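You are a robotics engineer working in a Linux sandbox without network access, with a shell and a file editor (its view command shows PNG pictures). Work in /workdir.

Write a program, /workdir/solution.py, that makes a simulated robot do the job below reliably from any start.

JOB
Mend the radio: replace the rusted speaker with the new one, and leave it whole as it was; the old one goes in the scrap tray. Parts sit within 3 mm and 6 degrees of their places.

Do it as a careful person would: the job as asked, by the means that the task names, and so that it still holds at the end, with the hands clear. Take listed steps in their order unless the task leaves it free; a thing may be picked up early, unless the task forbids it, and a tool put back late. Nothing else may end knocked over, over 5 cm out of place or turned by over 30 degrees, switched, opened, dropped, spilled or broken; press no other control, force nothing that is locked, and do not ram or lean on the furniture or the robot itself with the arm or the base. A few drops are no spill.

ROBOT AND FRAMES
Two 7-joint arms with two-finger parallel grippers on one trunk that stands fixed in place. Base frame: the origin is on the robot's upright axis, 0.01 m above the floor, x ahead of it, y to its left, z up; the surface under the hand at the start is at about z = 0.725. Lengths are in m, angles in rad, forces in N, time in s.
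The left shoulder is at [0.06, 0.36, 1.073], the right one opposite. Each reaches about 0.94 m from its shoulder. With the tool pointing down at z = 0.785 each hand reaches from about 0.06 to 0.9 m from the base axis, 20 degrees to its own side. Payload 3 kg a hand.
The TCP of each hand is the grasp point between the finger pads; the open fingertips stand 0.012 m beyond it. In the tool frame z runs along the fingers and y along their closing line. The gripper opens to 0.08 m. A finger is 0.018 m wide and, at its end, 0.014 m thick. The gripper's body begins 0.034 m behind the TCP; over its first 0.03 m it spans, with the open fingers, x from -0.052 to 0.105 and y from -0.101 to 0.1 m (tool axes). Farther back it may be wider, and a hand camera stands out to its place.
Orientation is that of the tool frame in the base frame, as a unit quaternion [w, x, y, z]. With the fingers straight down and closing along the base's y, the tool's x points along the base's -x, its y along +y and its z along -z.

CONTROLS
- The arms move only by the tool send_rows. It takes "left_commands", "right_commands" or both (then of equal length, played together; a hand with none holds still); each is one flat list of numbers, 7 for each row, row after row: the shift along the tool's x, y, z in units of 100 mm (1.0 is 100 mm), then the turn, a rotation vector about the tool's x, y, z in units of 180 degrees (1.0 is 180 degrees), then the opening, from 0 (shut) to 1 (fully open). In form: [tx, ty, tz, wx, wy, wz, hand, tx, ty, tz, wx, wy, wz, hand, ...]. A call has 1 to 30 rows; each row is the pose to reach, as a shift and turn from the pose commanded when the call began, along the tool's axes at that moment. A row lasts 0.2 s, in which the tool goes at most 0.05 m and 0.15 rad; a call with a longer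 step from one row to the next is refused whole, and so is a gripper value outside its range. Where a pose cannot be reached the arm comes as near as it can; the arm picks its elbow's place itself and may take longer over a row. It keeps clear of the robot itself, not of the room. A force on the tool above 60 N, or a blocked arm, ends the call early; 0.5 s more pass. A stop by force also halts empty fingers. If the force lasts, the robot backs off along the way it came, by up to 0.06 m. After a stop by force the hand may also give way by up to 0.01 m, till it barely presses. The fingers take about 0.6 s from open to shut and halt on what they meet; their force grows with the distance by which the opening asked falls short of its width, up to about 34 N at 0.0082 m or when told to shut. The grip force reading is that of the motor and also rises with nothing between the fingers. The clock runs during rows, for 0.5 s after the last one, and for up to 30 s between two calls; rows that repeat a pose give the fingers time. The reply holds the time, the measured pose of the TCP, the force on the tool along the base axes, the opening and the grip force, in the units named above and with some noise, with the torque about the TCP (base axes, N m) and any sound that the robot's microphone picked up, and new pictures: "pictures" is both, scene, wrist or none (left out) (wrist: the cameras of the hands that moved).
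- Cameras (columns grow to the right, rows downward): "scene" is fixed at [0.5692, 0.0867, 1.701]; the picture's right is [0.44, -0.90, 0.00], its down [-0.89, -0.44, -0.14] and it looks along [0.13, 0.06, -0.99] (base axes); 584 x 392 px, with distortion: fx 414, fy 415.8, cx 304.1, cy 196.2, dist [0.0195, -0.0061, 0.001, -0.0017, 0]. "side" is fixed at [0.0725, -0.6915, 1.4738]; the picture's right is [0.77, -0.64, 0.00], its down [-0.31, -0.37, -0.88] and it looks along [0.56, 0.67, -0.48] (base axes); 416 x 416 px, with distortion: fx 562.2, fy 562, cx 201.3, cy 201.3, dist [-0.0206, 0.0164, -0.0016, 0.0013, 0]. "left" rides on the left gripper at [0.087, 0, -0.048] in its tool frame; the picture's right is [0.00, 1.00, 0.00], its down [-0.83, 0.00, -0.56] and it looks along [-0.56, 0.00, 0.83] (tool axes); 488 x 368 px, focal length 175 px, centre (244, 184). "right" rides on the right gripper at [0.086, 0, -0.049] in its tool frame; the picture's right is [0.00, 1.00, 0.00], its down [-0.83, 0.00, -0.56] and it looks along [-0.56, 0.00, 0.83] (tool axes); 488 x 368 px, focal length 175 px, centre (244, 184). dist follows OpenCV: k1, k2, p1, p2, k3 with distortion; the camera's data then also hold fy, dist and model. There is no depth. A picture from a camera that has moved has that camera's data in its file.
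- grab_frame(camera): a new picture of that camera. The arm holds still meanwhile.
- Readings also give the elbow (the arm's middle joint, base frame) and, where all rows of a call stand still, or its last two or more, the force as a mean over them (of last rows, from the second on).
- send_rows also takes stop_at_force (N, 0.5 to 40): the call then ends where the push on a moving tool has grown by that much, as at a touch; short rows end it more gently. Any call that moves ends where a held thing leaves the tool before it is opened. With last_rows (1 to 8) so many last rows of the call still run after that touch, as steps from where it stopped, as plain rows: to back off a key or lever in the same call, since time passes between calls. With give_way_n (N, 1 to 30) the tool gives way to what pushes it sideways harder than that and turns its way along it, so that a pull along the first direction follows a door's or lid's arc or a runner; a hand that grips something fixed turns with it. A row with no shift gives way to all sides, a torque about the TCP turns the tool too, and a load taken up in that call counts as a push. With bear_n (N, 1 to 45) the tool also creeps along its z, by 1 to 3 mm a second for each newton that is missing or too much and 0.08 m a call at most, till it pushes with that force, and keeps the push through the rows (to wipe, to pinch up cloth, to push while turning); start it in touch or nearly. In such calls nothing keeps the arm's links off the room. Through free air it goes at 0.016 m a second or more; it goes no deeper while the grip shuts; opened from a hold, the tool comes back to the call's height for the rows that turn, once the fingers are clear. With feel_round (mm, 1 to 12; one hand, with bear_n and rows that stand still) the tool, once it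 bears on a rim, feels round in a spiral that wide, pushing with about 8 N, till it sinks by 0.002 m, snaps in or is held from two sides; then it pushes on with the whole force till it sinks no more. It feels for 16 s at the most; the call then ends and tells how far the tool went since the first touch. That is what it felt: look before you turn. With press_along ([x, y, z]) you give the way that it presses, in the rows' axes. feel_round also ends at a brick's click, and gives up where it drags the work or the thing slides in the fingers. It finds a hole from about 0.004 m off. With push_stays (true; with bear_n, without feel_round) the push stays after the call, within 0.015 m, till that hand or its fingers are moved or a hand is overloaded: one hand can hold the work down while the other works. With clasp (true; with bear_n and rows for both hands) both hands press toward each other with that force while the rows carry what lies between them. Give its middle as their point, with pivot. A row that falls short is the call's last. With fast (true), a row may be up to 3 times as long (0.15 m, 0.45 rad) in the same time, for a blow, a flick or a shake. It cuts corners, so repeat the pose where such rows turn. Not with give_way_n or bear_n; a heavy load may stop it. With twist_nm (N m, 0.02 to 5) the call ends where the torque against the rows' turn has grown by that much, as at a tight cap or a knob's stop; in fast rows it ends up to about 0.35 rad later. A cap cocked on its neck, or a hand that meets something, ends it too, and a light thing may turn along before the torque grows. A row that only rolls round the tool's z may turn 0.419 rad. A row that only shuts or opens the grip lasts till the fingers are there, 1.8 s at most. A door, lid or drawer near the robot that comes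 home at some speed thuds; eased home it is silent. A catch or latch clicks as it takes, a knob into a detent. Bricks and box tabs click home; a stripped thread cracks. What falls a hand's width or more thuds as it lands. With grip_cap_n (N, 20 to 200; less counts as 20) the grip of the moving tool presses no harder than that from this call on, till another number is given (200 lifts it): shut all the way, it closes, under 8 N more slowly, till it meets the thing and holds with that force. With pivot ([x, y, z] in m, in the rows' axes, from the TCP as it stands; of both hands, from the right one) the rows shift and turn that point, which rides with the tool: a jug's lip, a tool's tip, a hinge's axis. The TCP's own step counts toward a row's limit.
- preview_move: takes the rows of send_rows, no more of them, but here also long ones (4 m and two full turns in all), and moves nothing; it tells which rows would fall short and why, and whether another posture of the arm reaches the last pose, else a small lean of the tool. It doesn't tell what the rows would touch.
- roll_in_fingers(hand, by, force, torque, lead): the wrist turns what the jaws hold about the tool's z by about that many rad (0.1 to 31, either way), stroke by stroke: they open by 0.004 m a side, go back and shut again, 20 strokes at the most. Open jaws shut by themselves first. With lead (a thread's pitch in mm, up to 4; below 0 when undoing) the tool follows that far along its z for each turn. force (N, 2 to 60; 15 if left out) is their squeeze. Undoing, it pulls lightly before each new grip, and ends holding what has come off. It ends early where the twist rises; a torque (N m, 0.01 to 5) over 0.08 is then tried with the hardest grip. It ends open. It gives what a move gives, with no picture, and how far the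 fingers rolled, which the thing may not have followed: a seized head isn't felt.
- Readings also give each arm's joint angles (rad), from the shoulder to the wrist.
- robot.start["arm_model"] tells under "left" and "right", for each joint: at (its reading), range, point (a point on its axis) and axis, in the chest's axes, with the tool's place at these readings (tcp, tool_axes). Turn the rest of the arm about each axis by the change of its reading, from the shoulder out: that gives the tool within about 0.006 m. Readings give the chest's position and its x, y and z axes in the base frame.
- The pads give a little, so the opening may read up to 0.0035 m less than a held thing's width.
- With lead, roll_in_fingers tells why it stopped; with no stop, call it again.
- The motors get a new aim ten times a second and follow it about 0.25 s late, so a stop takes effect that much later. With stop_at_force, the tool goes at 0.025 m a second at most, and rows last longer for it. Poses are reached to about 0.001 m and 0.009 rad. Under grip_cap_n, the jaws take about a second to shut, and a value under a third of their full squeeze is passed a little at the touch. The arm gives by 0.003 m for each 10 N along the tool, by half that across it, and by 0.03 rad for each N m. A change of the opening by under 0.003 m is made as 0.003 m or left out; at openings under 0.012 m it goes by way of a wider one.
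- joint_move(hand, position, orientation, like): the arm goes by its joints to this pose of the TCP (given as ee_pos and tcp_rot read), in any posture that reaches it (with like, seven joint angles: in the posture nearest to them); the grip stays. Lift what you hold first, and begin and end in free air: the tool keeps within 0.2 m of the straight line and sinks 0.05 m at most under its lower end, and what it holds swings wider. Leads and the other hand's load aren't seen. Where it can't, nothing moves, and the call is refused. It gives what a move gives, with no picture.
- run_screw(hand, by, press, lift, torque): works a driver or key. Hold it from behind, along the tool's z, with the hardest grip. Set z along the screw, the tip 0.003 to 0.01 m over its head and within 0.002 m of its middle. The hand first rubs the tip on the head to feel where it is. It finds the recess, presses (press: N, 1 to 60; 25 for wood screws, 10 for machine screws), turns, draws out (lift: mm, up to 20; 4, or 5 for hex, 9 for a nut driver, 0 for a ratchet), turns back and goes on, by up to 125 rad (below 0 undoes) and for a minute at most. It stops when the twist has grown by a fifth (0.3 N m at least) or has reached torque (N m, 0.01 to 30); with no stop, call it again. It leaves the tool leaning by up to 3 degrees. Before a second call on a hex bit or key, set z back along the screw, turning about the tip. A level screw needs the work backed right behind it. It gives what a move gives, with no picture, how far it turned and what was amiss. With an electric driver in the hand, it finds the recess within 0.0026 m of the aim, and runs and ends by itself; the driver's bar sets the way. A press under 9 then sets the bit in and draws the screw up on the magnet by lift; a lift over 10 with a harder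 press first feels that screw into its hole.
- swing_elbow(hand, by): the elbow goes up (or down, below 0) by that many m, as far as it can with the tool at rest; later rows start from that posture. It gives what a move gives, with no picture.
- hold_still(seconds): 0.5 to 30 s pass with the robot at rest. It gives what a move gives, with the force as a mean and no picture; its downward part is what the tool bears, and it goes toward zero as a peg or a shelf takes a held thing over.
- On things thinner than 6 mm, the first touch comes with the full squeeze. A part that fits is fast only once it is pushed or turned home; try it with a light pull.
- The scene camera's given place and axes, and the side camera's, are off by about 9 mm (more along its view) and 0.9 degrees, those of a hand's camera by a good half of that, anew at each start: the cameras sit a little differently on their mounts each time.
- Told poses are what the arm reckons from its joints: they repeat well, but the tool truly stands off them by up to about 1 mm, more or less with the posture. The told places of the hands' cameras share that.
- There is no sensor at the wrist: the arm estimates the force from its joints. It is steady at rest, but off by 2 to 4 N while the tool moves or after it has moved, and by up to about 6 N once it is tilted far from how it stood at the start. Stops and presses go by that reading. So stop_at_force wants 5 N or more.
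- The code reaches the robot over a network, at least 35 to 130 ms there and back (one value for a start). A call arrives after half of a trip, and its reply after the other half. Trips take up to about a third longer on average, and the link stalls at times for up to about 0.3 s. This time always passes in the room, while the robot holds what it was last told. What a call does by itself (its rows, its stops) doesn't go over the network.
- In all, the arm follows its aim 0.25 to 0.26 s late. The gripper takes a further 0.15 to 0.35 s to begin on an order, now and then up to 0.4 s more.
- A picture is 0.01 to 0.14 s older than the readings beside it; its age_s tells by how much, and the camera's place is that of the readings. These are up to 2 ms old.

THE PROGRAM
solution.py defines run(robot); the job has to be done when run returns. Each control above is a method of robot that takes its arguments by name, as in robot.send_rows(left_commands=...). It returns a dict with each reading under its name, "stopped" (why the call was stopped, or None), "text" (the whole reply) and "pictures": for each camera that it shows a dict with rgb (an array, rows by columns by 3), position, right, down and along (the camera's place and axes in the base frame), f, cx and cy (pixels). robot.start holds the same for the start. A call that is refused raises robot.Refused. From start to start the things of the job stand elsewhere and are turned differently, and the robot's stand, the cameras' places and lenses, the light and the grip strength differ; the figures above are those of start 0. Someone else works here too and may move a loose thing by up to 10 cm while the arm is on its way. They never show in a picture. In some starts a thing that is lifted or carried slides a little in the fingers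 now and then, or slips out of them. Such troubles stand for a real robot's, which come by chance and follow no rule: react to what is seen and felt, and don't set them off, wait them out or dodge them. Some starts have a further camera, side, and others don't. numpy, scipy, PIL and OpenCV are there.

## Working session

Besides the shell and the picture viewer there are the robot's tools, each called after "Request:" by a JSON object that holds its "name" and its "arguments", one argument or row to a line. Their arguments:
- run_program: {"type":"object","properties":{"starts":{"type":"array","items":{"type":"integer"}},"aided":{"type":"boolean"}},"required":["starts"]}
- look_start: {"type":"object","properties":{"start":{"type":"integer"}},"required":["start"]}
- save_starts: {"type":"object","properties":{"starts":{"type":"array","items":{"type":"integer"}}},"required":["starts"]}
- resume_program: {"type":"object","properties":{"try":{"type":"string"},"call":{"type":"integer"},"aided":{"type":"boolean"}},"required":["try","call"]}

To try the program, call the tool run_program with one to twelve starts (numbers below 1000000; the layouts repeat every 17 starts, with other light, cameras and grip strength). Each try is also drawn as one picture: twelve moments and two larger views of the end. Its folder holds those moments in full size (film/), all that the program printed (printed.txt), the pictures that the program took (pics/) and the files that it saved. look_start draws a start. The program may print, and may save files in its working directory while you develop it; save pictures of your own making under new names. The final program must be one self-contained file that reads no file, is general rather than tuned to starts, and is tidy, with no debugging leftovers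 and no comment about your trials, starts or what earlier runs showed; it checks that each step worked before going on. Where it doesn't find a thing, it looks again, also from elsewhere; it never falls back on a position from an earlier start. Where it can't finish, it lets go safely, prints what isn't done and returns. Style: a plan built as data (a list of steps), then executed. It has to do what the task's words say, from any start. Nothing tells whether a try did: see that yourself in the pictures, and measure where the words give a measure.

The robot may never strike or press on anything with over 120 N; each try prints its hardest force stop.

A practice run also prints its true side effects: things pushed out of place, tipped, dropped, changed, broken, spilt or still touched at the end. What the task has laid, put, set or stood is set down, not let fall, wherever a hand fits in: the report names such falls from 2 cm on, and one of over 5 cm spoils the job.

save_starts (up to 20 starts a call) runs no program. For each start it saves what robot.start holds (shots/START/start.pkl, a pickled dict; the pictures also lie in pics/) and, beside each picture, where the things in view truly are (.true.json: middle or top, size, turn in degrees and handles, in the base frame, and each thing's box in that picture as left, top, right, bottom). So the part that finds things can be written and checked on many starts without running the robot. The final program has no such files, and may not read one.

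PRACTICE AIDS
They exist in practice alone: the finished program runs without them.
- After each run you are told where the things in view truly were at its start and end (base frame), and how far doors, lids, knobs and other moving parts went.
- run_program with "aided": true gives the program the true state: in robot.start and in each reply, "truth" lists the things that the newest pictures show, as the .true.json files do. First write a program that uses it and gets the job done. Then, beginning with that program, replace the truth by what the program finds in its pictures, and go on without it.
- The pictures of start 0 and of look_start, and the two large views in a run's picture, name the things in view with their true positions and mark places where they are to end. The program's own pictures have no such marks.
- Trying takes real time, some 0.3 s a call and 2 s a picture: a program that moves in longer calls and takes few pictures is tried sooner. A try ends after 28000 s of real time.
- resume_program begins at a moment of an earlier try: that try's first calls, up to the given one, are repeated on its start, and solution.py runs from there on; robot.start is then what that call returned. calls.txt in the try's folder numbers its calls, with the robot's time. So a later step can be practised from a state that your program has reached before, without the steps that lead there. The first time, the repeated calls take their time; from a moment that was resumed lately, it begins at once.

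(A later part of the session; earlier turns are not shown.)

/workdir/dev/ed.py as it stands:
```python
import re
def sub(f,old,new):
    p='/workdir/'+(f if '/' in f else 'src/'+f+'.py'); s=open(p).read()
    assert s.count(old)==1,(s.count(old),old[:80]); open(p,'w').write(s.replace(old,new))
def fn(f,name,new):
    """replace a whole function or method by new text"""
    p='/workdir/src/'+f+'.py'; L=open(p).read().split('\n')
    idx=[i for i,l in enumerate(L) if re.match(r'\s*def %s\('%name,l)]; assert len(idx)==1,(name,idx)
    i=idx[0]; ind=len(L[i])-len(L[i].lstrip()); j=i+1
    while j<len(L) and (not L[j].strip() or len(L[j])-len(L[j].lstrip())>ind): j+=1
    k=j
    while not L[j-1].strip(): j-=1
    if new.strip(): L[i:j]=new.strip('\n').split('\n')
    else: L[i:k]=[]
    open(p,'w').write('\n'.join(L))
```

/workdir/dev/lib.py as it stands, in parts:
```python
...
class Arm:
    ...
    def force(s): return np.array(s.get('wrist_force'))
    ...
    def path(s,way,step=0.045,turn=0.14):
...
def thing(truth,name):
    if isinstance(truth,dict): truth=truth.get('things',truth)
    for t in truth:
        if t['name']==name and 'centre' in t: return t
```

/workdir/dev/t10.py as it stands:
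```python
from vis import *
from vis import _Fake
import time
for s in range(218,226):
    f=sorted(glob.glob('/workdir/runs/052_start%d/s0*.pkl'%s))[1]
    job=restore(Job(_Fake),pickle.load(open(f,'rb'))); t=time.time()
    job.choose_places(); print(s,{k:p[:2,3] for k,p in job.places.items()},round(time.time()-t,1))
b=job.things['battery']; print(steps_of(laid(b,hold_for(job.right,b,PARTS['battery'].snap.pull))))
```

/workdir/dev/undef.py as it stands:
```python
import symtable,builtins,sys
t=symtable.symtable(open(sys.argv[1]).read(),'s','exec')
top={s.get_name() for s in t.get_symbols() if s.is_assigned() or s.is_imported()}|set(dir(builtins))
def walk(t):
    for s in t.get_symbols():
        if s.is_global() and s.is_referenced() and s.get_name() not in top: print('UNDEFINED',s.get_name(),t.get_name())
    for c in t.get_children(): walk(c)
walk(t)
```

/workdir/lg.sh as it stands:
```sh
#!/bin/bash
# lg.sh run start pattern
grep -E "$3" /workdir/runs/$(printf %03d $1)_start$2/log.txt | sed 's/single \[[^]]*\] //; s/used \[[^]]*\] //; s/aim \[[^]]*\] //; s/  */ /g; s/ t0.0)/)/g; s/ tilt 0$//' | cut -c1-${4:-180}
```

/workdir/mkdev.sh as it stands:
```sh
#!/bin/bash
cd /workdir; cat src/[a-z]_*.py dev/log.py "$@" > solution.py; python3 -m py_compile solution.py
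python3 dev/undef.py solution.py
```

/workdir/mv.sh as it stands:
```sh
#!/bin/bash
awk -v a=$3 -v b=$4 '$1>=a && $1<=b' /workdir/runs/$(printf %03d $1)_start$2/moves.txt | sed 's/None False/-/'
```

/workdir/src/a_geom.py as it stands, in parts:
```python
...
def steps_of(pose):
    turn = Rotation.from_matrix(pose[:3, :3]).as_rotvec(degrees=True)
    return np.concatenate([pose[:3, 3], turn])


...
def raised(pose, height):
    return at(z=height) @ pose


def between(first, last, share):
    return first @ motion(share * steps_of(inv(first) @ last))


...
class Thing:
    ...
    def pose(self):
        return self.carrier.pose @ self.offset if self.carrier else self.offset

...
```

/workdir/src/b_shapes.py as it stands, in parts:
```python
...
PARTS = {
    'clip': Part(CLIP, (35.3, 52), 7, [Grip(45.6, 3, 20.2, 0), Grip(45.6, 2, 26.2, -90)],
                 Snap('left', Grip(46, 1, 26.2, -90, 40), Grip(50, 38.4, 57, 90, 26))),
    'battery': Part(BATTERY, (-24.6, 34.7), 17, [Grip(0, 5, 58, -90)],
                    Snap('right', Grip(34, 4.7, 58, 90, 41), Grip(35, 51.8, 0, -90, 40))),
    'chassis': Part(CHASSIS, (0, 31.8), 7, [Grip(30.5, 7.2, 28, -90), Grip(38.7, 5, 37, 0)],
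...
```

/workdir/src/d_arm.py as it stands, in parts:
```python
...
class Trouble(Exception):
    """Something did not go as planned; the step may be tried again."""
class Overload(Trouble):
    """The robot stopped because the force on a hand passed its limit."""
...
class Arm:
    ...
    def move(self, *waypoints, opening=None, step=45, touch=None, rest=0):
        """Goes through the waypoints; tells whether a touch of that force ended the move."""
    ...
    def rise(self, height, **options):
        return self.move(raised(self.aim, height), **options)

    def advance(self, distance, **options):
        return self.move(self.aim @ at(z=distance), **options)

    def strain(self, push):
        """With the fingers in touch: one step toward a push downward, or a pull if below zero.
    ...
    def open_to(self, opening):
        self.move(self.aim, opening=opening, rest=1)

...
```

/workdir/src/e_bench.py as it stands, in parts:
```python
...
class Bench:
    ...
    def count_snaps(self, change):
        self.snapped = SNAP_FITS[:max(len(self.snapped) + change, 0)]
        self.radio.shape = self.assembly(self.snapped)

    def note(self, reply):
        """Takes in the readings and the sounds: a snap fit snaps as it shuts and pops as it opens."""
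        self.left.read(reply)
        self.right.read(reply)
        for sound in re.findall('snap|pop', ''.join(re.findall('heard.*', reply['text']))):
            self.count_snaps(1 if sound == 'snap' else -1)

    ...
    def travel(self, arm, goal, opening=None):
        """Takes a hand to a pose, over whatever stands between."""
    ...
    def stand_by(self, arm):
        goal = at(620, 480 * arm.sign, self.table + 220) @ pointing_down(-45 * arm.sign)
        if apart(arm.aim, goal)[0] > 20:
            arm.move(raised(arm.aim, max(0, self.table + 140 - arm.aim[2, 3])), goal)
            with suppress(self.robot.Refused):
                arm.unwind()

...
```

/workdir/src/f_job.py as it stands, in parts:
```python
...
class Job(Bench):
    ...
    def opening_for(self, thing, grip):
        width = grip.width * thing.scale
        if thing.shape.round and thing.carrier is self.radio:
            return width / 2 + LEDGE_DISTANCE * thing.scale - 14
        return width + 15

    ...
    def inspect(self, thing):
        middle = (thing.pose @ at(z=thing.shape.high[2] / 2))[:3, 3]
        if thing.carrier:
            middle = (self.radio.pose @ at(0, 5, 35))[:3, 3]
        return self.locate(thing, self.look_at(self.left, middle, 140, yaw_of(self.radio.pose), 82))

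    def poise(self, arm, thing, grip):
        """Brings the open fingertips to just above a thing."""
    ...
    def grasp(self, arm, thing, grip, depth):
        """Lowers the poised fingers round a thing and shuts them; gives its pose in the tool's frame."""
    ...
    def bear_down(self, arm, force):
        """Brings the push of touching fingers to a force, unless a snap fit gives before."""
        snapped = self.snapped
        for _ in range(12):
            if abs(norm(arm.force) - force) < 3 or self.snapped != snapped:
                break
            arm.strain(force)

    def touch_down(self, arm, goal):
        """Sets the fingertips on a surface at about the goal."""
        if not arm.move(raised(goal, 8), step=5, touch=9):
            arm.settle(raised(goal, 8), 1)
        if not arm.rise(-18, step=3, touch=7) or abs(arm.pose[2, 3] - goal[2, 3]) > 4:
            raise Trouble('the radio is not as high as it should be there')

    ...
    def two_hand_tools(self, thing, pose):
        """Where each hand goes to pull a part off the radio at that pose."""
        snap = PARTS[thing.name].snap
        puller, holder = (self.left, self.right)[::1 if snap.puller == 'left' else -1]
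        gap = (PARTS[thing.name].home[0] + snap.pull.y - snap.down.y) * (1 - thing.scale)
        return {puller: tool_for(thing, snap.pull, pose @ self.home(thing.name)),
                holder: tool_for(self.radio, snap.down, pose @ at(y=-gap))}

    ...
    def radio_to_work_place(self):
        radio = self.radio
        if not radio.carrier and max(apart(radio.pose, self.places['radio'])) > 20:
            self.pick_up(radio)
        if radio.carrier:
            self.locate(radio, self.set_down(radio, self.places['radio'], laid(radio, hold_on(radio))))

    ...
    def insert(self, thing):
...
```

```bash
cd /workdir && awk '$1>=240 && $1<=300' runs/071_start291/log.txt | sed 's/single \[[^]]*\] //; s/aim \[[^]]*\] //; s/  */ /g' | cut -c1-170; ./lg.sh 71 291 'radio .* s ' 160; ./mv.sh 71 291 240 300 | grep "rise [0-9]* 7" | cut -c1-150
```

```text
 242 let_go board (779.5 496.2 736.7 y-9.1 t0.0) held at [ 0.03 -0.06 -0.2 -0.22 -0.11 0.18] push 1.4
 247 track v39 board True (779.2 496.5 736.7 y-8.8 t0.0) joint [-0.39 0.24 0.37] e0.84 c0.90 e0.86 c0.91 TRUE d[ 0.2 -0.5 0.9] yaw+0.2 tilt 0
 247 == STEP take out ring t=387 real 326 cpu 19 rss 370 295
 249 track v40 radio True (696.0 84.4 736.7 y-8.9 t0.0) joint [-0.54 -0.33 -0.07] e0.48 c0.79 e0.83 c0.84 TRUE d[0.7 0.4 0.2] yaw+0.1 tilt 0
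 249 track v40 ring True (689.8 54.7 743.5 y-8.9 t0.0) joint [-1.47 -0.1 0. ] e0.98 c0.32 e0.95 c0.66 TRUE d[-0.2 -0.3 0.1] yaw+0.0 tilt 0
 251 settle left 0 [-0.33 -0.21 -0.36 0.23 -0.02 -0.01] spare 99
 252 still v41 radio True e0.73 c0.57 TRUE d[0.7 0.4 0.2] yaw+0.1 tilt 0
 253 !! take out ring: a finger met something beside the ring
 260 track v43 radio True (695.8 83.7 736.7 y-8.9 t0.0) joint [-0.04 -0.78 -0. ] e0.74 c0.83 e0.79 c0.86 TRUE d[0.5 0.7 0.2] yaw+0.1 tilt 0
 260 lie v44 ring True c0.95 e0.90 g0.18 tilt 0 at [ -1. -31. 11.] alt c0.31 t149 TRUE d[ 0. -0.6 -0.3] yaw+0.0 tilt 0
 260 found ring (690.0 53.4 743.0 y-8.9 t0.0) TRUE d[ 0. -0.6 -0.3] yaw+0.0 tilt 0
 260 rests ring True True
 262 track v45 radio True (696.2 83.8 736.7 y-8.9 t0.0) joint [0.34 0.18 0.06] e0.83 c0.81 e0.84 c0.81 TRUE d[0.8 0.8 0.2] yaw+0.1 tilt 0
 262 track v45 ring True (689.8 53.5 743.5 y-8.9 t0.0) joint [-0.56 -0.12 0. ] e0.96 c0.32 e0.94 c0.65 TRUE d[-0.2 -0.5 0.1] yaw+0.0 tilt 0
 264 settle left 0 [ 0.29 -0.35 0.04 -0.12 -0.11 -0.07] spare 99
 265 still v46 radio True e0.75 c0.57 TRUE d[0.8 0.8 0.2] yaw+0.1 tilt 0
 266 !! take out ring: a finger met something beside the ring
 273 track v48 radio True (696.9 82.8 736.7 y-8.8 t0.0) joint [ 0.92 -0.87 0.1 ] e0.18 c0.38 e0.76 c0.85 TRUE d[0.5 0.8 0.2] yaw+0.2 tilt 0
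 273 lie v49 ring True c0.95 e0.92 g0.15 tilt 0 at [ -2. -31. 11.] alt c0.38 t150 TRUE d[ 0.4 -0.7 0.1] yaw+0.0 tilt 0
 273 found ring (690.4 52.3 743.5 y-8.8 t0.0) TRUE d[ 0.4 -0.7 0.1] yaw+0.0 tilt 0
 273 rests ring True True
 275 track v50 radio True (697.0 82.6 736.7 y-8.8 t0.0) joint [ 0.09 -0.19 0.01] e0.83 c0.81 e0.83 c0.81 TRUE d[0.6 0.6 0.2] yaw+0.2 tilt 0
 275 track v50 ring True (690.3 52.2 743.5 y-8.8 t0.0) joint [-0.23 -0.01 0. ] e0.98 c0.38 e0.97 c0.62 TRUE d[ 0.3 -0.8 0.1] yaw+0.0 tilt 0
 279 settle left 2 [ 0.01 0.38 -0.26 0. 0. 0.06] spare 98
 280 still v51 radio True e0.74 c0.55 TRUE d[0.6 0.6 0.2] yaw+0.2 tilt 0
 281 !! take out ring: a finger met something beside the ring
 285 track v52 radio True (697.9 81.6 736.7 y-8.7 t0.0) joint [ 1.07 -0.79 0.11] e0.09 c0.46 e0.77 c0.84 TRUE d[ 0.4 -0.3 0.2] yaw+0.3 tilt 0
 287 track v53 clip True (644.5 320.1 736.7 y-9.3 t0.0) joint [ 0.52 -0.1 0.26] e0.69 c0.93 e0.97 c0.98 TRUE d[0.5 0.1 0.4] yaw-0.3 tilt 0
 289 track v54 battery True (676.7 -62.7 736.7 y-8.8 t0.0) joint [0.55 0.25 0.01] e0.47 c0.83 e0.83 c0.92 TRUE d[-0.3 0.3 1. ] yaw+0.2 tilt 0
 291 track v55 chassis True (699.6 512.4 736.7 y-9.1 t0.0) joint [ 0.48 -0.84 0.11] e0.67 c0.94 e0.98 c0.99 TRUE d[ 0.6 -0.6 0.3] yaw-0.1 tilt 0
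 293 track v56 can True (621.2 113.6 736.7 y-9.5 t0.0) joint [-0.03 0.24 -0.58] e0.46 c0.83 e1.00 c0.93 TRUE d[ 0.2 -0.4 0.1] yaw-0.5 tilt 0
 295 track v57 board True (779.2 496.1 736.7 y-8.8 t0.0) joint [ 0.08 -0.41 -0.09] e0.44 c0.78 e0.79 c0.92 TRUE d[ 0.2 -0.9 0.9] yaw+0.2 tilt 0
 297 track v58 new speaker True (597.5 -120.9 736.7 y-9.1 t0.0) joint [ 0.86 -0.62 0. ] e0.94 c0.53 e0.94 c0.55 TRUE d[ 0.5 0.1 -0.3] yaw+0.0 tilt 0
 25 radio (807.0 121.7 744.7 y-9.1) s 0.9648 lens [-4.84 -1.26 6.28 0.21 0.27 -0.16] TRUE d[-0.1 -0.3 0.2] yaw-0.1
 78 radio (692.7 87.6 736.7 y-8.9) s 0.9648 lens [-4.98 -1.17 6.23 0.28 0.36 -0.15] TRUE d[ 0.3 -0.4 0.2] yaw+0.1
242 left rise 6 7 True aim (780.0 496.1 752.6 y-9.1 t0.1) pose (779.6 496.2 752.6 y-8.9 t0.3) F 2 -1 1.4 w 26.0 j -0.3 1.0 0.1
253 left rise 4 7 True aim (689.7 54.8 764.6 y-8.9 t0.1) pose (690.1 54.8 764.6 y-8.9 t0.1) F 0 -1 1.0 w 31.5 j 0.3 0.9 0.2
266 left rise 4 7 True aim (690.1 54.3 764.5 y-8.9 t0.0) pose (690.9 53.7 764.5 y-8.9 t0.2) F 2 -4 2.3 w 31.3 j 0.3 0.9 0.2
281 left rise 4 7 True aim (690.1 51.4 764.2 y-8.8 t0.0) pose (691.1 51.4 764.2 y-8.8 t0.1) F 2 -2 -0.2 w 32.0 j 0.3 0.9 0.2
```

```bash
cd /workdir && awk '$1>=118 && $1<=128' runs/071_start289/log.txt | cut -c1-230 | sed 's/  */ /g'; ./mv.sh 71 289 119 123 | sed 's/ j .*//'; sed -n 119,123p runs/071_start289/calls.txt; awk '$1>=171 && $1<=225' runs/071_start289/log.txt | sed 's/single \[[^]]*\] //; s/aim \[[^]]*\] //; s/  */ /g' | grep -E "text|!!|found|PINCH|LAID|let_go" | cut -c1-170
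```

```text
 120 text: ['heard: pop', 'stopped in row 1 (right hand): the held thing left the tool; the commanded pose is now the measured one']
 120 !! take out battery: the load slipped in the right hand
 121 text: ['stopped in row 1 (right hand): the held thing left the tool; the commanded pose is now the measured one']
 121 !! take out battery: stopped in row 1 (right hand): the held thing left the tool; the commanded pose is now the measured one
 126 track v28 radio True (692.0 86.7 726.0 y-9.9 t0.0) single [ 0.33 -1.34 0.08 -0.06] joint [ 0.35 -1.35 -0.05] e0.15 c0.35 e0.73 c0.70 TRUE d[-0.7 -0.7 0.7] yaw+0.1 tilt 0
 126 track v28 battery True (688.1 64.3 758.6 y-10.2 t0.0) single [-0.07 0.48 0.04 -0.27] joint [-0.05 0.36 -0.3 ] e0.52 c0.74 e0.57 c0.83 TRUE d[ 0.1 -0.7 -0.3] yaw-0.2 tilt 0
 128 settle left 0 [ 0.09 -0.06 0.28 -0.32 0.03 0.02] aim [ 0.06 -0.04 0.2 -0.23 0.02 0.01] spare 108
119 left strain 3 - aim (694.7 120.6 773.5 y-99.8 t40.0) pose (698.0 120.6 788.8 y-100.0 t40.1) F -5 0 32.7 w 0.0 | (692.9 95.2 778.8 y80.2 t41.0) F 4 -2 -16
122 left rise 6 - aim (699.2 122.1 846.0 y-100.0 t40.2) pose (699.2 126.3 822.8 y-99.0 t38.6) F 17 3 -55.1 w 0.0 | (695.3 98.9 823.1 y81.1 t43.5) F -18 -5 52
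123 right rise 6 - aim (694.8 94.9 846.1 y80.4 t41.2) pose (694.8 94.7 846.3 y80.4 t41.3) F 0 -3 -1.2 w 0.0
119 195.2 s send_rows
120 197.0 s send_rows
121 198.0 s send_rows
122 199.8 s send_rows
123 201.5 s send_rows
 171 text: ['heard: pop']
 177 text: ['stopped in row 8 (left hand): the held thing left the tool; the commanded pose is now the measured one']
 177 !! take out chassis: the load slipped in the left hand
 184 found chassis (692.9 93.8 760.2 y-9.8 t14.2) TRUE d[-0.7 -0.4 1.3] yaw+0.2 tilt 14
 185 PINCH left chassis cost 6 (695.3 111.8 797.3 y-100.1 t1.1) w26.3 o40.3 d9.0
 190 text: ['stopped in row 10 (left hand): the held thing left the tool; the commanded pose is now the measured one']
 190 !! take out chassis: the load slipped in the left hand
 197 found chassis (669.7 39.9 762.7 y-8.6 t0.0) TRUE d[-0.3 -0.1 1.1] yaw+0.4 tilt 0
 198 PINCH left chassis cost 8 (672.1 55.7 793.5 y-98.6 t0.0) w26.3 o35.3 d9.0
 203 text: ['stopped in row 6 (left hand): the held thing left the tool; the commanded pose is now the measured one']
 203 !! take out chassis: the load slipped in the left hand
 219 found chassis (709.9 38.4 762.8 y-8.9 t0.0) TRUE d[-0.1 -0.6 1.2] yaw+0.1 tilt 0
 220 PINCH left chassis cost 7 (720.1 73.6 794.5 y-8.9 t12.0) w34.8 o48.8 d9.0
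```

```bash
cd /workdir && cat > tmp/e.py <<'E'
import sys; sys.path.insert(0,'/workdir/dev')
from ed import *
fn('d_arm','send','''
    def send(self, poses, touch):
        rows = [[*steps_of(inv(self.aim) @ pose) / [100, 100, 100, 180, 180, 180],
                 np.clip(self.opening / 80, 0, 1)] for pose in poses]
        options = {self.side + '_commands': np.ravel(rows).tolist()}
        if touch:
            options['stop_at_force'] = touch
        reply = self.robot.send_rows(**options)
        self.note(reply)
        stop = reply['stopped'] or ''
        own, parted = f'{self.side} hand' in stop, re.search(r'row (\\d+).*left the tool', stop)
        if self.load and (own and parted or abs(self.width - self.load) > min(6, 0.8 * self.load)):
            own, stop = True, f'the load slipped in the {self.side} hand'
        elif parted:  # from something that only brushed the fingers
            return self.move(*poses[min(int(parted[1]), len(poses)) - 1:], touch=touch)
        if not stop and 'out of reach' not in reply['text']:
            self.aim = between(poses[-1], self.pose, 0.3 * (norm(self.force) < 8))  # keeps drift out
            return False
        if touch and 'as much as was asked' in stop:
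            way, gone = ((pose - self.aim)[:3, 3] for pose in (poses[-1], self.pose))
            self.aim = between(self.aim, poses[-1], gone @ way / max(way @ way, 1))
            return True
        self.aim, self.load = self.pose, None if own else self.load
        if 'passed its limit' in stop:
            raise Overload(stop)
        raise Trouble(stop or f'the {self.side} hand fell short of its aim')
''')
E
grep -h "left the tool" runs/*/log.txt | grep "text:" | sed "s/.*'stopped/stopped/; s/row [0-9]*/row N/" | sort | uniq -c; awk '$1>=366 && $1<=500' runs/071_start289/log.txt | sed 's/single \[[^]]*\] //; s/aim \[[^]]*\] //; s/  */ /g' | grep -E "!!|lie v|PINCH|LAID|let_go|pinched" | cut -c1-170
```

```text
     55 stopped in row N (left hand): the held thing left the tool; the commanded pose is now the measured one']
     12 stopped in row N (right hand): the held thing left the tool; the commanded pose is now the measured one']
 368 !! put in board: the load slipped in the left hand
 375 lie v75 board True c0.40 e0.75 g0.35 tilt 156 at [58. 30. 8.] alt c0.31 t180 TRUE d[ 0.1 -0.5 0.5] yaw-0.3 tilt 155
 375 !! DRAG board
 385 lie v78 board True c0.41 e0.69 g0.39 tilt 168 at [58. 18. 12.] alt c0.34 t173 TRUE d[-1.9 -0.2 3.9] yaw+0.6 tilt 156
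 385 !! DRAG board
 395 lie v81 board True c0.40 e0.71 g0.37 tilt 165 at [57. -3. 8.] alt c0.20 t172 TRUE d[ 0.4 -0.1 0.5] yaw-0.2 tilt 162
 395 !! DRAG board
 405 lie v84 board True c0.43 e0.66 g0.40 tilt 180 at [56. -4. 4.] alt c-0.13 t0 TRUE d[-0.1 -0.8 -0.2] yaw-0.4 tilt 180
 405 !! DRAG board
 415 lie v87 board False c0.21 e0.36 g0.43 tilt 180 at [ 57. -20. 16.] alt c0.17 t180 TRUE d[ 1.9 0.1 12.4] yaw+2.6 tilt 180
 431 lie v95 board False c0.21 e0.39 g0.40 tilt 180 at [ 58. -21. 13.] alt c0.19 t180 TRUE d[ 2.9 -0.9 9.3] yaw+2.8 tilt 180
 437 lie v98 board False c0.17 e0.41 g0.34 tilt 180 at [ 59. -24. 14.] alt c0.07 t169 TRUE d[ 2.2 -4. 9.6] yaw+2.7 tilt 180
 437 !! put in board: the board is not to be seen
 443 lie v101 board True c0.20 e0.46 g0.42 tilt 175 at [ 61. -21. 8.] alt c0.17 t180 TRUE d[ 5.3 -1. 3.9] yaw+4.5 tilt 180
 444 PINCH left board cost 68 (714.0 -0.6 748.2 y-98.7 t4.7) w53.4 o67.4 d5.1
 449 !! put in board: the fingers missed the board
 467 lie v109 board False c0.16 e0.34 g0.39 tilt 180 at [ 61. -14. 11.] alt c0.14 t180 TRUE d[2. 4.3 6.8] yaw+6.3 tilt 180
 483 lie v117 board True c0.36 e0.72 g0.27 tilt 180 at [ 59. -19. 5.] alt c0.17 t174 TRUE d[-0.1 0.2 1.3] yaw-0.2 tilt 180
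 484 PINCH left board cost 61 (703.0 -2.9 748.4 y72.8 t0.0) w42.1 o56.1 d9.0
 487 pinched w40.4 [ 0.18 -0.03 8.67]
 488 !! HANDOVER board
 493 PINCH right board cost 5 (692.0 65.9 916.0 y-90.0 t90.0) w21.0 o35.0 d7.5
 497 pinched w19.8 [0.1 0.6 7.16]
```

```bash
cd /workdir && cat >> tmp/e.py <<'E'
sub('d_arm','''    def settle(self, goal, tolerance):''','''    def feels_empty(self):
        """Shuts the fingers and, if they meet nothing, opens them again."""
        opening = self.opening
        self.open_to(0)
        if self.width > 1:
            return False
        self.open_to(opening)
        return True

    def settle(self, goal, tolerance):''')
sub('f_job','''        arm.open_to(0)
        if arm.width > 1:
            thing.carrier, thing.offset, thing.askew, arm.load = arm, offset, True, arm.width
            raise Trouble(f'the {thing.name} clings to a finger')
        arm.open_to(opening)
''','''        if not arm.feels_empty():
            thing.carrier, thing.offset, thing.askew, arm.load = arm, offset, True, arm.width
            raise Trouble(f'the {thing.name} clings to a finger')
''')
sub('f_job',"side = (0, 0.7, -0.7)[self.misses['grasp', thing.name] % 3]","side = (0, 0.8, -0.8, 1.4, -1.4)[self.misses['grasp', thing.name] % 5]")
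fn('f_job','pull_off','''
    def pull(self, thing, puller, holder):
        """Grips a snapped part and pulls ever harder until it gives, while the other hand bears down."""
        grip = PARTS[thing.name].snap.pull
        offset = self.grasp(puller, thing, grip, self.poise(puller, thing, grip))
        idle, gripped = puller.force[2], puller.pose
        for _ in range(24):
            pull, risen = idle - puller.force[2], puller.pose[2, 3] > gripped[2, 3] + 7
            if risen or pull > 48 or thing.name not in self.snapped:
                break
            more = np.clip(18 - pull / 2, 2, 8)  # a hard pull nearly tips the radio, so it grows slowly
            with suppress(Overload):
                self.bear_down(holder, min(1.5 * pull + 16, 53))
                puller.strain(idle - pull - more)
        if thing.name in self.snapped and risen and pull < 4:
            self.count_snaps(-1)
        if thing.name in self.snapped or not puller.load:
            puller.move(gripped, step=2)
            raise Trouble(f'the {thing.name} does not come off')
        thing.carrier, thing.offset = puller, offset
        puller.move(raised(gripped, puller.pose[2, 3] - gripped[2, 3]), step=4)

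    def pull_off(self, thing):
        """Undoes a snap fit: one hand holds the radio down, the other pulls the part."""
        radio, snap = self.radio, PARTS[thing.name].snap
        puller, holder = (self.left, self.right)[::1 if snap.puller == 'left' else -1]
        self.inspect(radio)
        self.radio_to_work_place()
        self.travel(self.left, raised(self.two_hand_tools(thing, radio.pose)[self.left], 40))
        tools = self.two_hand_tools(thing, radio.pose)
        self.travel(holder, raised(tools[holder], 40), snap.down.width * radio.scale)
        self.travel(puller, raised(tools[puller], 40), self.opening_for(thing, snap.pull))
        self.touch_down(holder, tools[holder])
        try:
            self.pull(thing, puller, holder)
        finally:
            holder.move(tools[holder], step=6)
            holder.open_to(holder.width + 9)
            holder.advance(-35, step=6)
            self.stand_by(holder)
@@REST
''')
E
sed -n '/def pull_off/,/def two_hand_tools/p' src/f_job.py | tail -9
```

```text
        thing.carrier, thing.offset = puller, offset
        puller.move(raised(gripped, puller.pose[2, 3] - gripped[2, 3]), step=4)
        holder.move(tools[holder], step=6)
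        holder.open_to(holder.width + 9)
        holder.advance(-35, step=6)
        self.stand_by(holder)
        self.lift(puller)

    def two_hand_tools(self, thing, pose):
```

```bash
cd /workdir && sed -i 's/^@@REST$/        self.lift(puller)/' tmp/e.py && cat >> tmp/e.py <<'E'
sub('f_job','''        for arm in free:
            if arm.aim[2, 3] < self.table + 120:
                arm.rise(min(self.table + 120 - arm.aim[2, 3], 80), step=10)
''','''        for arm in free:
            self.withdraw(arm)
''')
sub('f_job','''    def let_go_of_all(self):''','''    def withdraw(self, arm):
        """Gets a hand without a load up and clear, and feels that nothing came with it."""
        height = min(self.table + 120 - arm.aim[2, 3], 80)
        if height > 0 and arm.rise(height, step=5, touch=20):
            arm.open_to(arm.width + 6)
            arm.advance(-20, step=5)
            raise Trouble(f'the {arm.side} hand was caught')
        if not arm.feels_empty():
            raise Trouble(f'something came up with the {arm.side} hand')

    def let_go_of_all(self):''')
E
python3 tmp/e.py; ./mkdev.sh; cat dev/x_slip.py; cd dev; python3 t10.py 2>&1 | tail -3
```

```text
# ---- practice only: lets go of loads at random moments
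_P=dict(rate=0.3,most=2,only=None); _N=Counter(); _send=Arm.send
def _slipping(arm,poses,touch):
    job=_S['job']; thing=job and job.held_by(arm)
    rng=_S.setdefault('rng',np.random.default_rng(int(abs(arm.robot.start['left_ee_pos'][0])*1e5)+_P.get('seed',0)+int(arm.robot.start['pictures']['left']['rgb'].sum()%1000)))
    who=_sys._getframe(3).f_code.co_name
    who=_sys._getframe(4).f_code.co_name if who=='rise' else who
    if (thing and arm.load is not None and not touch and who in('travel','lift') and _N[thing.name]<_P['most']
            and (not _P['only'] or thing.name in _P['only']) and rng.random()<_P['rate']*(0.4 if who=='lift' else 1)):
        _N[thing.name]+=1; k=min(int(rng.integers(len(poses))),24); ps=(list(poses)+[poses[-1]]*6)[:k+6]
        rows=[[*steps_of(inv(arm.aim)@p)/[100,100,100,180,180,180],min(1,(arm.width+5)/80) if k<=i<k+4 else 0] for i,p in enumerate(ps)]
        arm.read(arm.robot.send_rows(**{arm.side+'_commands':np.ravel(rows).tolist()})); arm.aim=arm.pose
        _p('INJECT',thing.name,who,k,len(poses))
        _send(arm,[arm.aim]*2,None)
        poses=poses[k+6:] or poses[-1:]
    return _send(arm,poses,touch)
Arm.send=_slipping
_print=print
def print(*a): (_p('!!',*a) if 'slipped' in str(a[0]) or str(a[0]).startswith(('still','lower_into')) else _print(*a))
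224 {'radio': array([700.,  72.]), 'battery': array([620., -56.])} 0.3
225 {'radio': array([684.,  96.]), 'battery': array([620., -64.])} 0.3
[-0.   -0.42  6.45 -2.73  0.   -0.  ]
```

Request:
{"name": "run_program", "arguments": {
  "starts": [287,289,291,293,294,295,296,297],
  "aided": true
}}

```text
start 287: the program ran to its end; ended at 690 s after 429 calls; force stops 1, the hardest at 74 N; side effects: none; picture: runs/072_start287/film.png
truly, at the start (base frame, m): new speaker middle [0.735, -0.078, 0.741], turned -118.0 degrees; radio chassis middle [0.815, 0.149, 0.781], turned -96.0 degrees; flat battery pack middle [0.813, 0.126, 0.783], turned -96.0 degrees; belt clip middle [0.819, 0.183, 0.797], turned -96.0 degrees; scrap tray top [0.739, 0.379, 0.738], turned -96.0 degrees; log book middle [0.589, -0.319, 0.743], turned -92.0 degrees; scrap tray middle [0.739, 0.379, 0.745], turned -96.0 degrees
truly, at the end (base frame, m): new speaker middle [0.812, 0.121, 0.751], turned -122.0 degrees; radio chassis middle [0.815, 0.15, 0.781], turned -96.0 degrees; flat battery pack middle [0.813, 0.127, 0.783], turned -96.0 degrees; belt clip middle [0.819, 0.183, 0.797], turned -96.0 degrees; rusted speaker middle [0.739, 0.378, 0.744], turned -89.0 degrees; scrap tray top [0.739, 0.379, 0.738], turned -96.0 degrees; yellow t-shirt middle [0.764, -0.468, 0.739], its own corners (two of the hem, then the upper outer ends) [[1.003, -0.213, 0.736], [0.95, -0.708, 0.736], [0.601, -0.82, 0.737], [0.942, -0.188, 0.737]], the middle of its top edge [0.888, -0.569, 0.74], 61% lying open; scrap tray middle [0.739, 0.379, 0.745], turned -96.0 degrees; log book middle [0.589, -0.319, 0.743], turned -92.0 degrees; radio housing middle [0.819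, 0.2, 0.77], turned -96.0 degrees; torch middle [0.742, -0.818, 0.783], turned -96.0 degrees; earpiece case middle [0.823, -0.817, 0.746], turned -96.0 degrees
[429] The radio is mended.
calls 429 pics 75 sim 690 real 541

start 289: the program ran to its end; ended at 789 s after 484 calls; force stops 1, the hardest at 60 N; side effects: none; picture: runs/072_start289/film.png
truly, at the start (base frame, m): new speaker middle [0.674, 0.047, 0.732], turned -121.0 degrees; radio chassis middle [0.806, 0.1, 0.772], turned -100.0 degrees; flat battery pack middle [0.802, 0.077, 0.774], turned -100.0 degrees; belt clip middle [0.813, 0.133, 0.787], turned -100.0 degrees; scrap tray top [0.748, 0.334, 0.729], turned -100.0 degrees; log book middle [0.546, -0.35, 0.734], turned -96.0 degrees; scrap tray middle [0.748, 0.334, 0.736], turned -100.0 degrees; radio housing middle [0.814, 0.149, 0.761], turned -100.0 degrees
truly, at the end (base frame, m): new speaker middle [0.802, 0.073, 0.742], turned -124.0 degrees; radio chassis middle [0.807, 0.1, 0.772], turned -100.0 degrees; flat battery pack middle [0.803, 0.078, 0.774], turned -100.0 degrees; belt clip middle [0.813, 0.133, 0.787], turned -101.0 degrees; rusted speaker middle [0.747, 0.333, 0.735], turned -90.0 degrees; scrap tray top [0.748, 0.334, 0.729], turned -100.0 degrees; yellow t-shirt middle [0.709, -0.511, 0.73], its own corners (two of the hem, then the upper outer ends) [[0.967, -0.276, 0.727], [0.876, -0.765, 0.727], [0.52, -0.85, 0.728], [0.908, -0.246, 0.728]], the middle of its top edge [0.824, -0.622, 0.731], 61% lying open; log book middle [0.546, -0.35, 0.734], turned -96.0 degrees; scrap tray middle [0.748, 0.334, 0.736], turned -100.0 degrees; torch middle [0.66, -0.859, 0.769], turned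 -100.0 degrees; radio housing middle [0.815, 0.15, 0.761], turned -100.0 degrees
[170] take out chassis: the load slipped in the left hand
[453] radio to holder: the load slipped in the left hand
[484] The radio is mended.
calls 484 pics 89 sim 789 real 634

start 291: the program ran to its end; ended at 747 s after 479 calls; force stops 0; side effects: none; picture: runs/072_start291/film.png
truly, at the start (base frame, m): new speaker middle [0.824, -0.044, 0.743], turned -110.0 degrees; radio chassis middle [0.807, 0.122, 0.784], turned -99.0 degrees; flat battery pack middle [0.803, 0.098, 0.786], turned -99.0 degrees; belt clip middle [0.812, 0.156, 0.8], turned -99.0 degrees; scrap tray top [0.742, 0.355, 0.74], turned -99.0 degrees; scrap tray middle [0.742, 0.355, 0.747], turned -99.0 degrees; log book middle [0.558, -0.335, 0.745], turned -95.0 degrees; radio housing middle [0.814, 0.173, 0.773], turned -99.0 degrees; yellow t-shirt middle [0.725, -0.492, 0.741], its own corners (two of the hem, then the upper outer ends) [[0.977, -0.249, 0.738], [0.899, -0.741, 0.738], [0.545, -0.835, 0.739], [0.917, -0.221, 0.739]], the middle of its top edge [0.843, -0.599, 0.742], 61% lying open
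truly, at the end (base frame, m): new speaker middle [0.802, 0.094, 0.753], turned -111.0 degrees; radio chassis middle [0.807, 0.123, 0.784], turned -99.0 degrees; flat battery pack middle [0.803, 0.099, 0.786], turned -99.0 degrees; belt clip middle [0.812, 0.156, 0.8], turned -99.0 degrees; rusted speaker middle [0.74, 0.353, 0.747], turned -90.0 degrees; scrap tray top [0.743, 0.355, 0.74], turned -99.0 degrees; yellow t-shirt middle [0.725, -0.492, 0.741], its own corners (two of the hem, then the upper outer ends) [[0.977, -0.249, 0.738], [0.899, -0.741, 0.738], [0.545, -0.835, 0.739], [0.917, -0.221, 0.739]], the middle of its top edge [0.843, -0.599, 0.742], 61% lying open; log book middle [0.558, -0.335, 0.745], turned -95.0 degrees; scrap tray middle [0.743, 0.355, 0.747], turned -99.0 degrees; torch middle [0.685, -0.841, 0.784], turned -99.0 degrees; radio housing middle [0.814, 0.174, 0.773], turned -99.0 degrees; earpiece case middle [0.766, -0.843, 0.749], turned -99.0 degrees
[204] take out chassis: the chassis came to rest too high
[479] The radio is mended.
calls 479 pics 78 sim 747 real 594

start 293: the program ran to its end; ended at 704 s after 430 calls; force stops 0; side effects: none; picture: runs/072_start293/film.png
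truly, at the start (base frame, m): new speaker middle [0.659, 0.029, 0.749], turned -80.0 degrees; radio chassis middle [0.808, 0.168, 0.793], turned -96.0 degrees; flat battery pack middle [0.805, 0.143, 0.794], turned -96.0 degrees; belt clip middle [0.811, 0.203, 0.809], turned -96.0 degrees; scrap tray top [0.73, 0.397, 0.747], turned -96.0 degrees; log book middle [0.584, -0.302, 0.751], turned -92.0 degrees; yellow t-shirt middle [0.759, -0.45, 0.747], its own corners (two of the hem, then the upper outer ends) [[0.998, -0.194, 0.744], [0.947, -0.689, 0.744], [0.598, -0.802, 0.745], [0.936, -0.169, 0.745]], the middle of its top edge [0.884, -0.55, 0.748], 61% lying open; radio housing middle [0.812, 0.221, 0.78], turned -96.0 degrees; scrap tray middle [0.73, 0.397, 0.754], turned -96.0 degrees
truly, at the end (base frame, m): new speaker middle [0.805, 0.137, 0.76], turned -82.0 degrees; radio chassis middle [0.808, 0.167, 0.793], turned -95.0 degrees; flat battery pack middle [0.806, 0.142, 0.794], turned -96.0 degrees; belt clip middle [0.811, 0.203, 0.809], turned -96.0 degrees; rusted speaker middle [0.731, 0.394, 0.753], turned -90.0 degrees; scrap tray top [0.73, 0.397, 0.747], turned -96.0 degrees; scrap tray middle [0.73, 0.397, 0.754], turned -96.0 degrees; yellow t-shirt middle [0.759, -0.45, 0.747], its own corners (two of the hem, then the upper outer ends) [[0.998, -0.194, 0.744], [0.947, -0.689, 0.744], [0.598, -0.802, 0.745], [0.936, -0.169, 0.745]], the middle of its top edge [0.884, -0.55, 0.748], 61% lying open; log book middle [0.584, -0.302, 0.751], turned -92.0 degrees; radio housing middle [0.812, 0.221, 0.78], turned -95.0 degrees
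[265] lower_into ring False touch at [ 0.6   0.06  9.35  0.23 -0.03  0.09]
[430] The radio is mended.
calls 430 pics 76 sim 704 real 552

start 294: the program ran to its end; ended at 833 s after 479 calls; force stops 0; side effects: none; picture: runs/072_start294/film.png
truly, at the start (base frame, m): new speaker middle [0.68, -0.02, 0.74], turned -125.0 degrees; radio chassis middle [0.784, 0.223, 0.783], turned -92.0 degrees; flat battery pack middle [0.783, 0.198, 0.785], turned -92.0 degrees; belt clip middle [0.785, 0.258, 0.799], turned -92.0 degrees; scrap tray top [0.693, 0.447, 0.737], turned -92.0 degrees; log book middle [0.588, -0.259, 0.742], turned -88.0 degrees; scrap tray middle [0.693, 0.447, 0.744], turned -92.0 degrees
truly, at the end (base frame, m): new speaker middle [0.783, 0.192, 0.751], turned -123.0 degrees; radio chassis middle [0.784, 0.223, 0.783], turned -92.0 degrees; flat battery pack middle [0.783, 0.198, 0.785], turned -92.0 degrees; belt clip middle [0.785, 0.259, 0.799], turned -93.0 degrees; rusted speaker middle [0.692, 0.445, 0.744], turned -90.0 degrees; scrap tray top [0.693, 0.447, 0.737], turned -92.0 degrees; scrap tray middle [0.693, 0.447, 0.744], turned -92.0 degrees; yellow t-shirt middle [0.771, -0.396, 0.738], its own corners (two of the hem, then the upper outer ends) [[0.994, -0.127, 0.735], [0.973, -0.624, 0.735], [0.631, -0.758, 0.736], [0.932, -0.106, 0.736]], the middle of its top edge [0.901, -0.489, 0.739], 61% lying open; log book middle [0.588, -0.259, 0.742], turned -88.0 degrees; radio housing middle [0.785, 0.276, 0.771], turned -92.0 degrees; torch middle [0.772, -0.748, 0.777], turned -92.0 degrees; earpiece case middle [0.852, -0.741, 0.745], turned -92.0 degrees
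[112] take out battery: the battery is not where it was
[266] put in board: the load slipped in the left hand
[304] put in board: the load slipped in the left hand
[479] The radio is mended.
calls 479 pics 93 sim 833 real 657

start 295: the program ran to its end; ended at 778 s after 445 calls; force stops 0; side effects: none; picture: runs/072_start295/film.png
truly, at the start (base frame, m): new speaker middle [0.673, 0.032, 0.736], turned -96.0 degrees; radio chassis middle [0.81, 0.239, 0.778], turned -91.0 degrees; flat battery pack middle [0.81, 0.215, 0.78], turned -91.0 degrees; belt clip middle [0.811, 0.274, 0.795], turned -91.0 degrees; scrap tray top [0.714, 0.46, 0.734], turned -91.0 degrees; scrap tray middle [0.714, 0.46, 0.74], turned -91.0 degrees; log book middle [0.627, -0.248, 0.739], turned -87.0 degrees
truly, at the end (base frame, m): new speaker middle [0.811, 0.21, 0.747], turned -91.0 degrees; radio chassis middle [0.811, 0.239, 0.778], turned -91.0 degrees; flat battery pack middle [0.81, 0.215, 0.78], turned -91.0 degrees; belt clip middle [0.812, 0.274, 0.795], turned -91.0 degrees; rusted speaker middle [0.713, 0.462, 0.74], turned -90.0 degrees; scrap tray top [0.714, 0.46, 0.734], turned -91.0 degrees; scrap tray middle [0.714, 0.46, 0.74], turned -91.0 degrees; log book middle [0.627, -0.248, 0.739], turned -87.0 degrees; yellow t-shirt middle [0.814, -0.38, 0.734], its own corners (two of the hem, then the upper outer ends) [[1.03, -0.105, 0.731], [1.021, -0.603, 0.731], [0.683, -0.745, 0.733], [0.967, -0.086, 0.733]], the middle of its top edge [0.946, -0.47, 0.736], 61% lying open; radio housing middle [0.811, 0.292, 0.767], turned -91.0 degrees; torch middle [0.823, -0.732, 0.776], turned -91.0 degrees; earpiece case middle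 [0.903, -0.723, 0.742], turned -91.0 degrees
[266] still v49 ring False e0.00 c0.39 TRUE d[70.7 -3.7  1. ] yaw+0.0 tilt 0
[445] The radio is mended.
calls 445 pics 78 sim 778 real 614

start 296: the program ran to its end; ended at 957 s after 559 calls; force stops 0; side effects: none; picture: runs/072_start296/film.png
truly, at the start (base frame, m): new speaker middle [0.752, -0.012, 0.747], turned -73.0 degrees; radio chassis middle [0.812, 0.209, 0.792], turned -92.0 degrees; flat battery pack middle [0.811, 0.183, 0.793], turned -92.0 degrees; belt clip middle [0.813, 0.246, 0.809], turned -92.0 degrees; scrap tray top [0.719, 0.432, 0.744], turned -92.0 degrees; log book middle [0.62, -0.275, 0.748], turned -88.0 degrees; scrap tray middle [0.719, 0.432, 0.751], turned -92.0 degrees
truly, at the end (base frame, m): new speaker middle [0.811, 0.177, 0.758], turned -75.0 degrees; radio chassis middle [0.812, 0.21, 0.792], turned -92.0 degrees; flat battery pack middle [0.811, 0.184, 0.793], turned -92.0 degrees; belt clip middle [0.813, 0.246, 0.809], turned -92.0 degrees; rusted speaker middle [0.717, 0.431, 0.751], turned -91.0 degrees; scrap tray top [0.719, 0.432, 0.744], turned -92.0 degrees; scrap tray middle [0.719, 0.432, 0.751], turned -92.0 degrees; log book middle [0.62, -0.275, 0.748], turned -88.0 degrees; yellow t-shirt middle [0.806, -0.41, 0.745], its own corners (two of the hem, then the upper outer ends) [[1.026, -0.139, 0.742], [1.009, -0.636, 0.742], [0.669, -0.773, 0.743], [0.963, -0.118, 0.743]], the middle of its top edge [0.936, -0.502, 0.746], 61% lying open; radio housing middle [0.812, 0.265, 0.779], turned -92.0 degrees; torch middle [0.809, -0.761, 0.788], turned -92.0 degrees; earpiece case middle [0.889, -0.754, 0.753], turned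 -92.0 degrees
[268] lower_into ring False touch at [-0.75 -0.23  8.91  0.23 -0.17  0.09]
[274] lower_into ring False touch at [-0.11 -0.51  8.33 -0.35 -0.11 -0.01]
[356] put in chassis: the load slipped in the left hand
[401] lower_into chassis False touch at [ 1.25 -0.54  7.03 -0.33 -0.32 -0.14]
[415] lower_into chassis False touch at [ 0.41 -0.23  6.   -0.53 -0.48 -0.33]
[438] lower_into chassis False touch at [ 0.57  0.77  5.98 -0.57 -0.39 -0.14]
[444] lower_into chassis False touch at [ 0.24 -1.31  6.31 -0.37 -0.23 -0.41]
[467] lower_into chassis False touch at [ 1.23 -0.28  7.18 -0.26 -0.24 -0.21]
[559] The radio is mended.
calls 559 pics 101 sim 957 real 755

start 297: the program ran to its end; ended at 787 s after 460 calls; force stops 0; side effects: none; picture: runs/072_start297/film.png
truly, at the start (base frame, m): new speaker middle [0.626, -0.054, 0.75], turned -77.0 degrees; radio chassis middle [0.793, 0.159, 0.793], turned -97.0 degrees; flat battery pack middle [0.79, 0.135, 0.794], turned -97.0 degrees; belt clip middle [0.797, 0.195, 0.809], turned -97.0 degrees; scrap tray top [0.719, 0.39, 0.747], turned -97.0 degrees; log book middle [0.562, -0.307, 0.752], turned -93.0 degrees; scrap tray middle [0.719, 0.39, 0.754], turned -97.0 degrees
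truly, at the end (base frame, m): new speaker middle [0.79, 0.13, 0.761], turned -78.0 degrees; radio chassis middle [0.793, 0.16, 0.793], turned -97.0 degrees; flat battery pack middle [0.791, 0.136, 0.794], turned -97.0 degrees; belt clip middle [0.798, 0.195, 0.809], turned -96.0 degrees; rusted speaker middle [0.719, 0.389, 0.754], turned -91.0 degrees; scrap tray top [0.719, 0.39, 0.747], turned -97.0 degrees; yellow t-shirt middle [0.736, -0.457, 0.748], its own corners (two of the hem, then the upper outer ends) [[0.977, -0.205, 0.745], [0.92, -0.699, 0.745], [0.57, -0.807, 0.746], [0.916, -0.179, 0.746]], the middle of its top edge [0.858, -0.559, 0.749], 61% lying open; scrap tray middle [0.719, 0.39, 0.754], turned -97.0 degrees; log book middle [0.562, -0.307, 0.752], turned -93.0 degrees; radio housing middle [0.798, 0.213, 0.781], turned -97.0 degrees
[201] take out ring: the load slipped in the left hand
[319] lower_into can False touch at [ 0.64 -0.19  7.46  0.   -0.01 -0.1 ]
[428] radio to holder: the radio came to rest too high
[460] The radio is mended.
calls 460 pics 85 sim 786 real 632
```

```bash
cd /workdir && ls && wc -l src/*.py && cat mkfinal.sh mkdev.sh && grep "passed its limit" runs/072_*/log.txt | cut -c1-250
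```

```text
__pycache__
bak
dev
lg.sh
mk.sh
mkdev.sh
mkfinal.sh
mkres.sh
mv.sh
pics
runs
shots
solution.py
src
start0
tmp
tools.py
   227 src/a_geom.py
   109 src/b_shapes.py
   292 src/c_vision.py
   162 src/d_arm.py
   414 src/e_bench.py
   165 src/e_search.py
    70 src/e_spinch.py
   740 src/f_job.py
  2179 total
#!/bin/bash
cd /workdir; cat src/[a-z]_*.py > solution.py; python3 -m py_compile solution.py
python3 dev/undef.py solution.py
#!/bin/bash
cd /workdir; cat src/[a-z]_*.py dev/log.py "$@" > solution.py; python3 -m py_compile solution.py
python3 dev/undef.py solution.py
runs/072_start287/log.txt: 126       text: ['heard: pop', 'stopped in row 1 (left hand): the force on the tool passed its limit at 74 N (the readings are from after the stop); the commanded pose is now the measured one']
runs/072_start289/log.txt: 164       text: ['heard: pop', 'stopped in row 1 (right hand): the force on the tool passed its limit at 60 N (the readings are from after the stop); the commanded pose is now the measured one']
```

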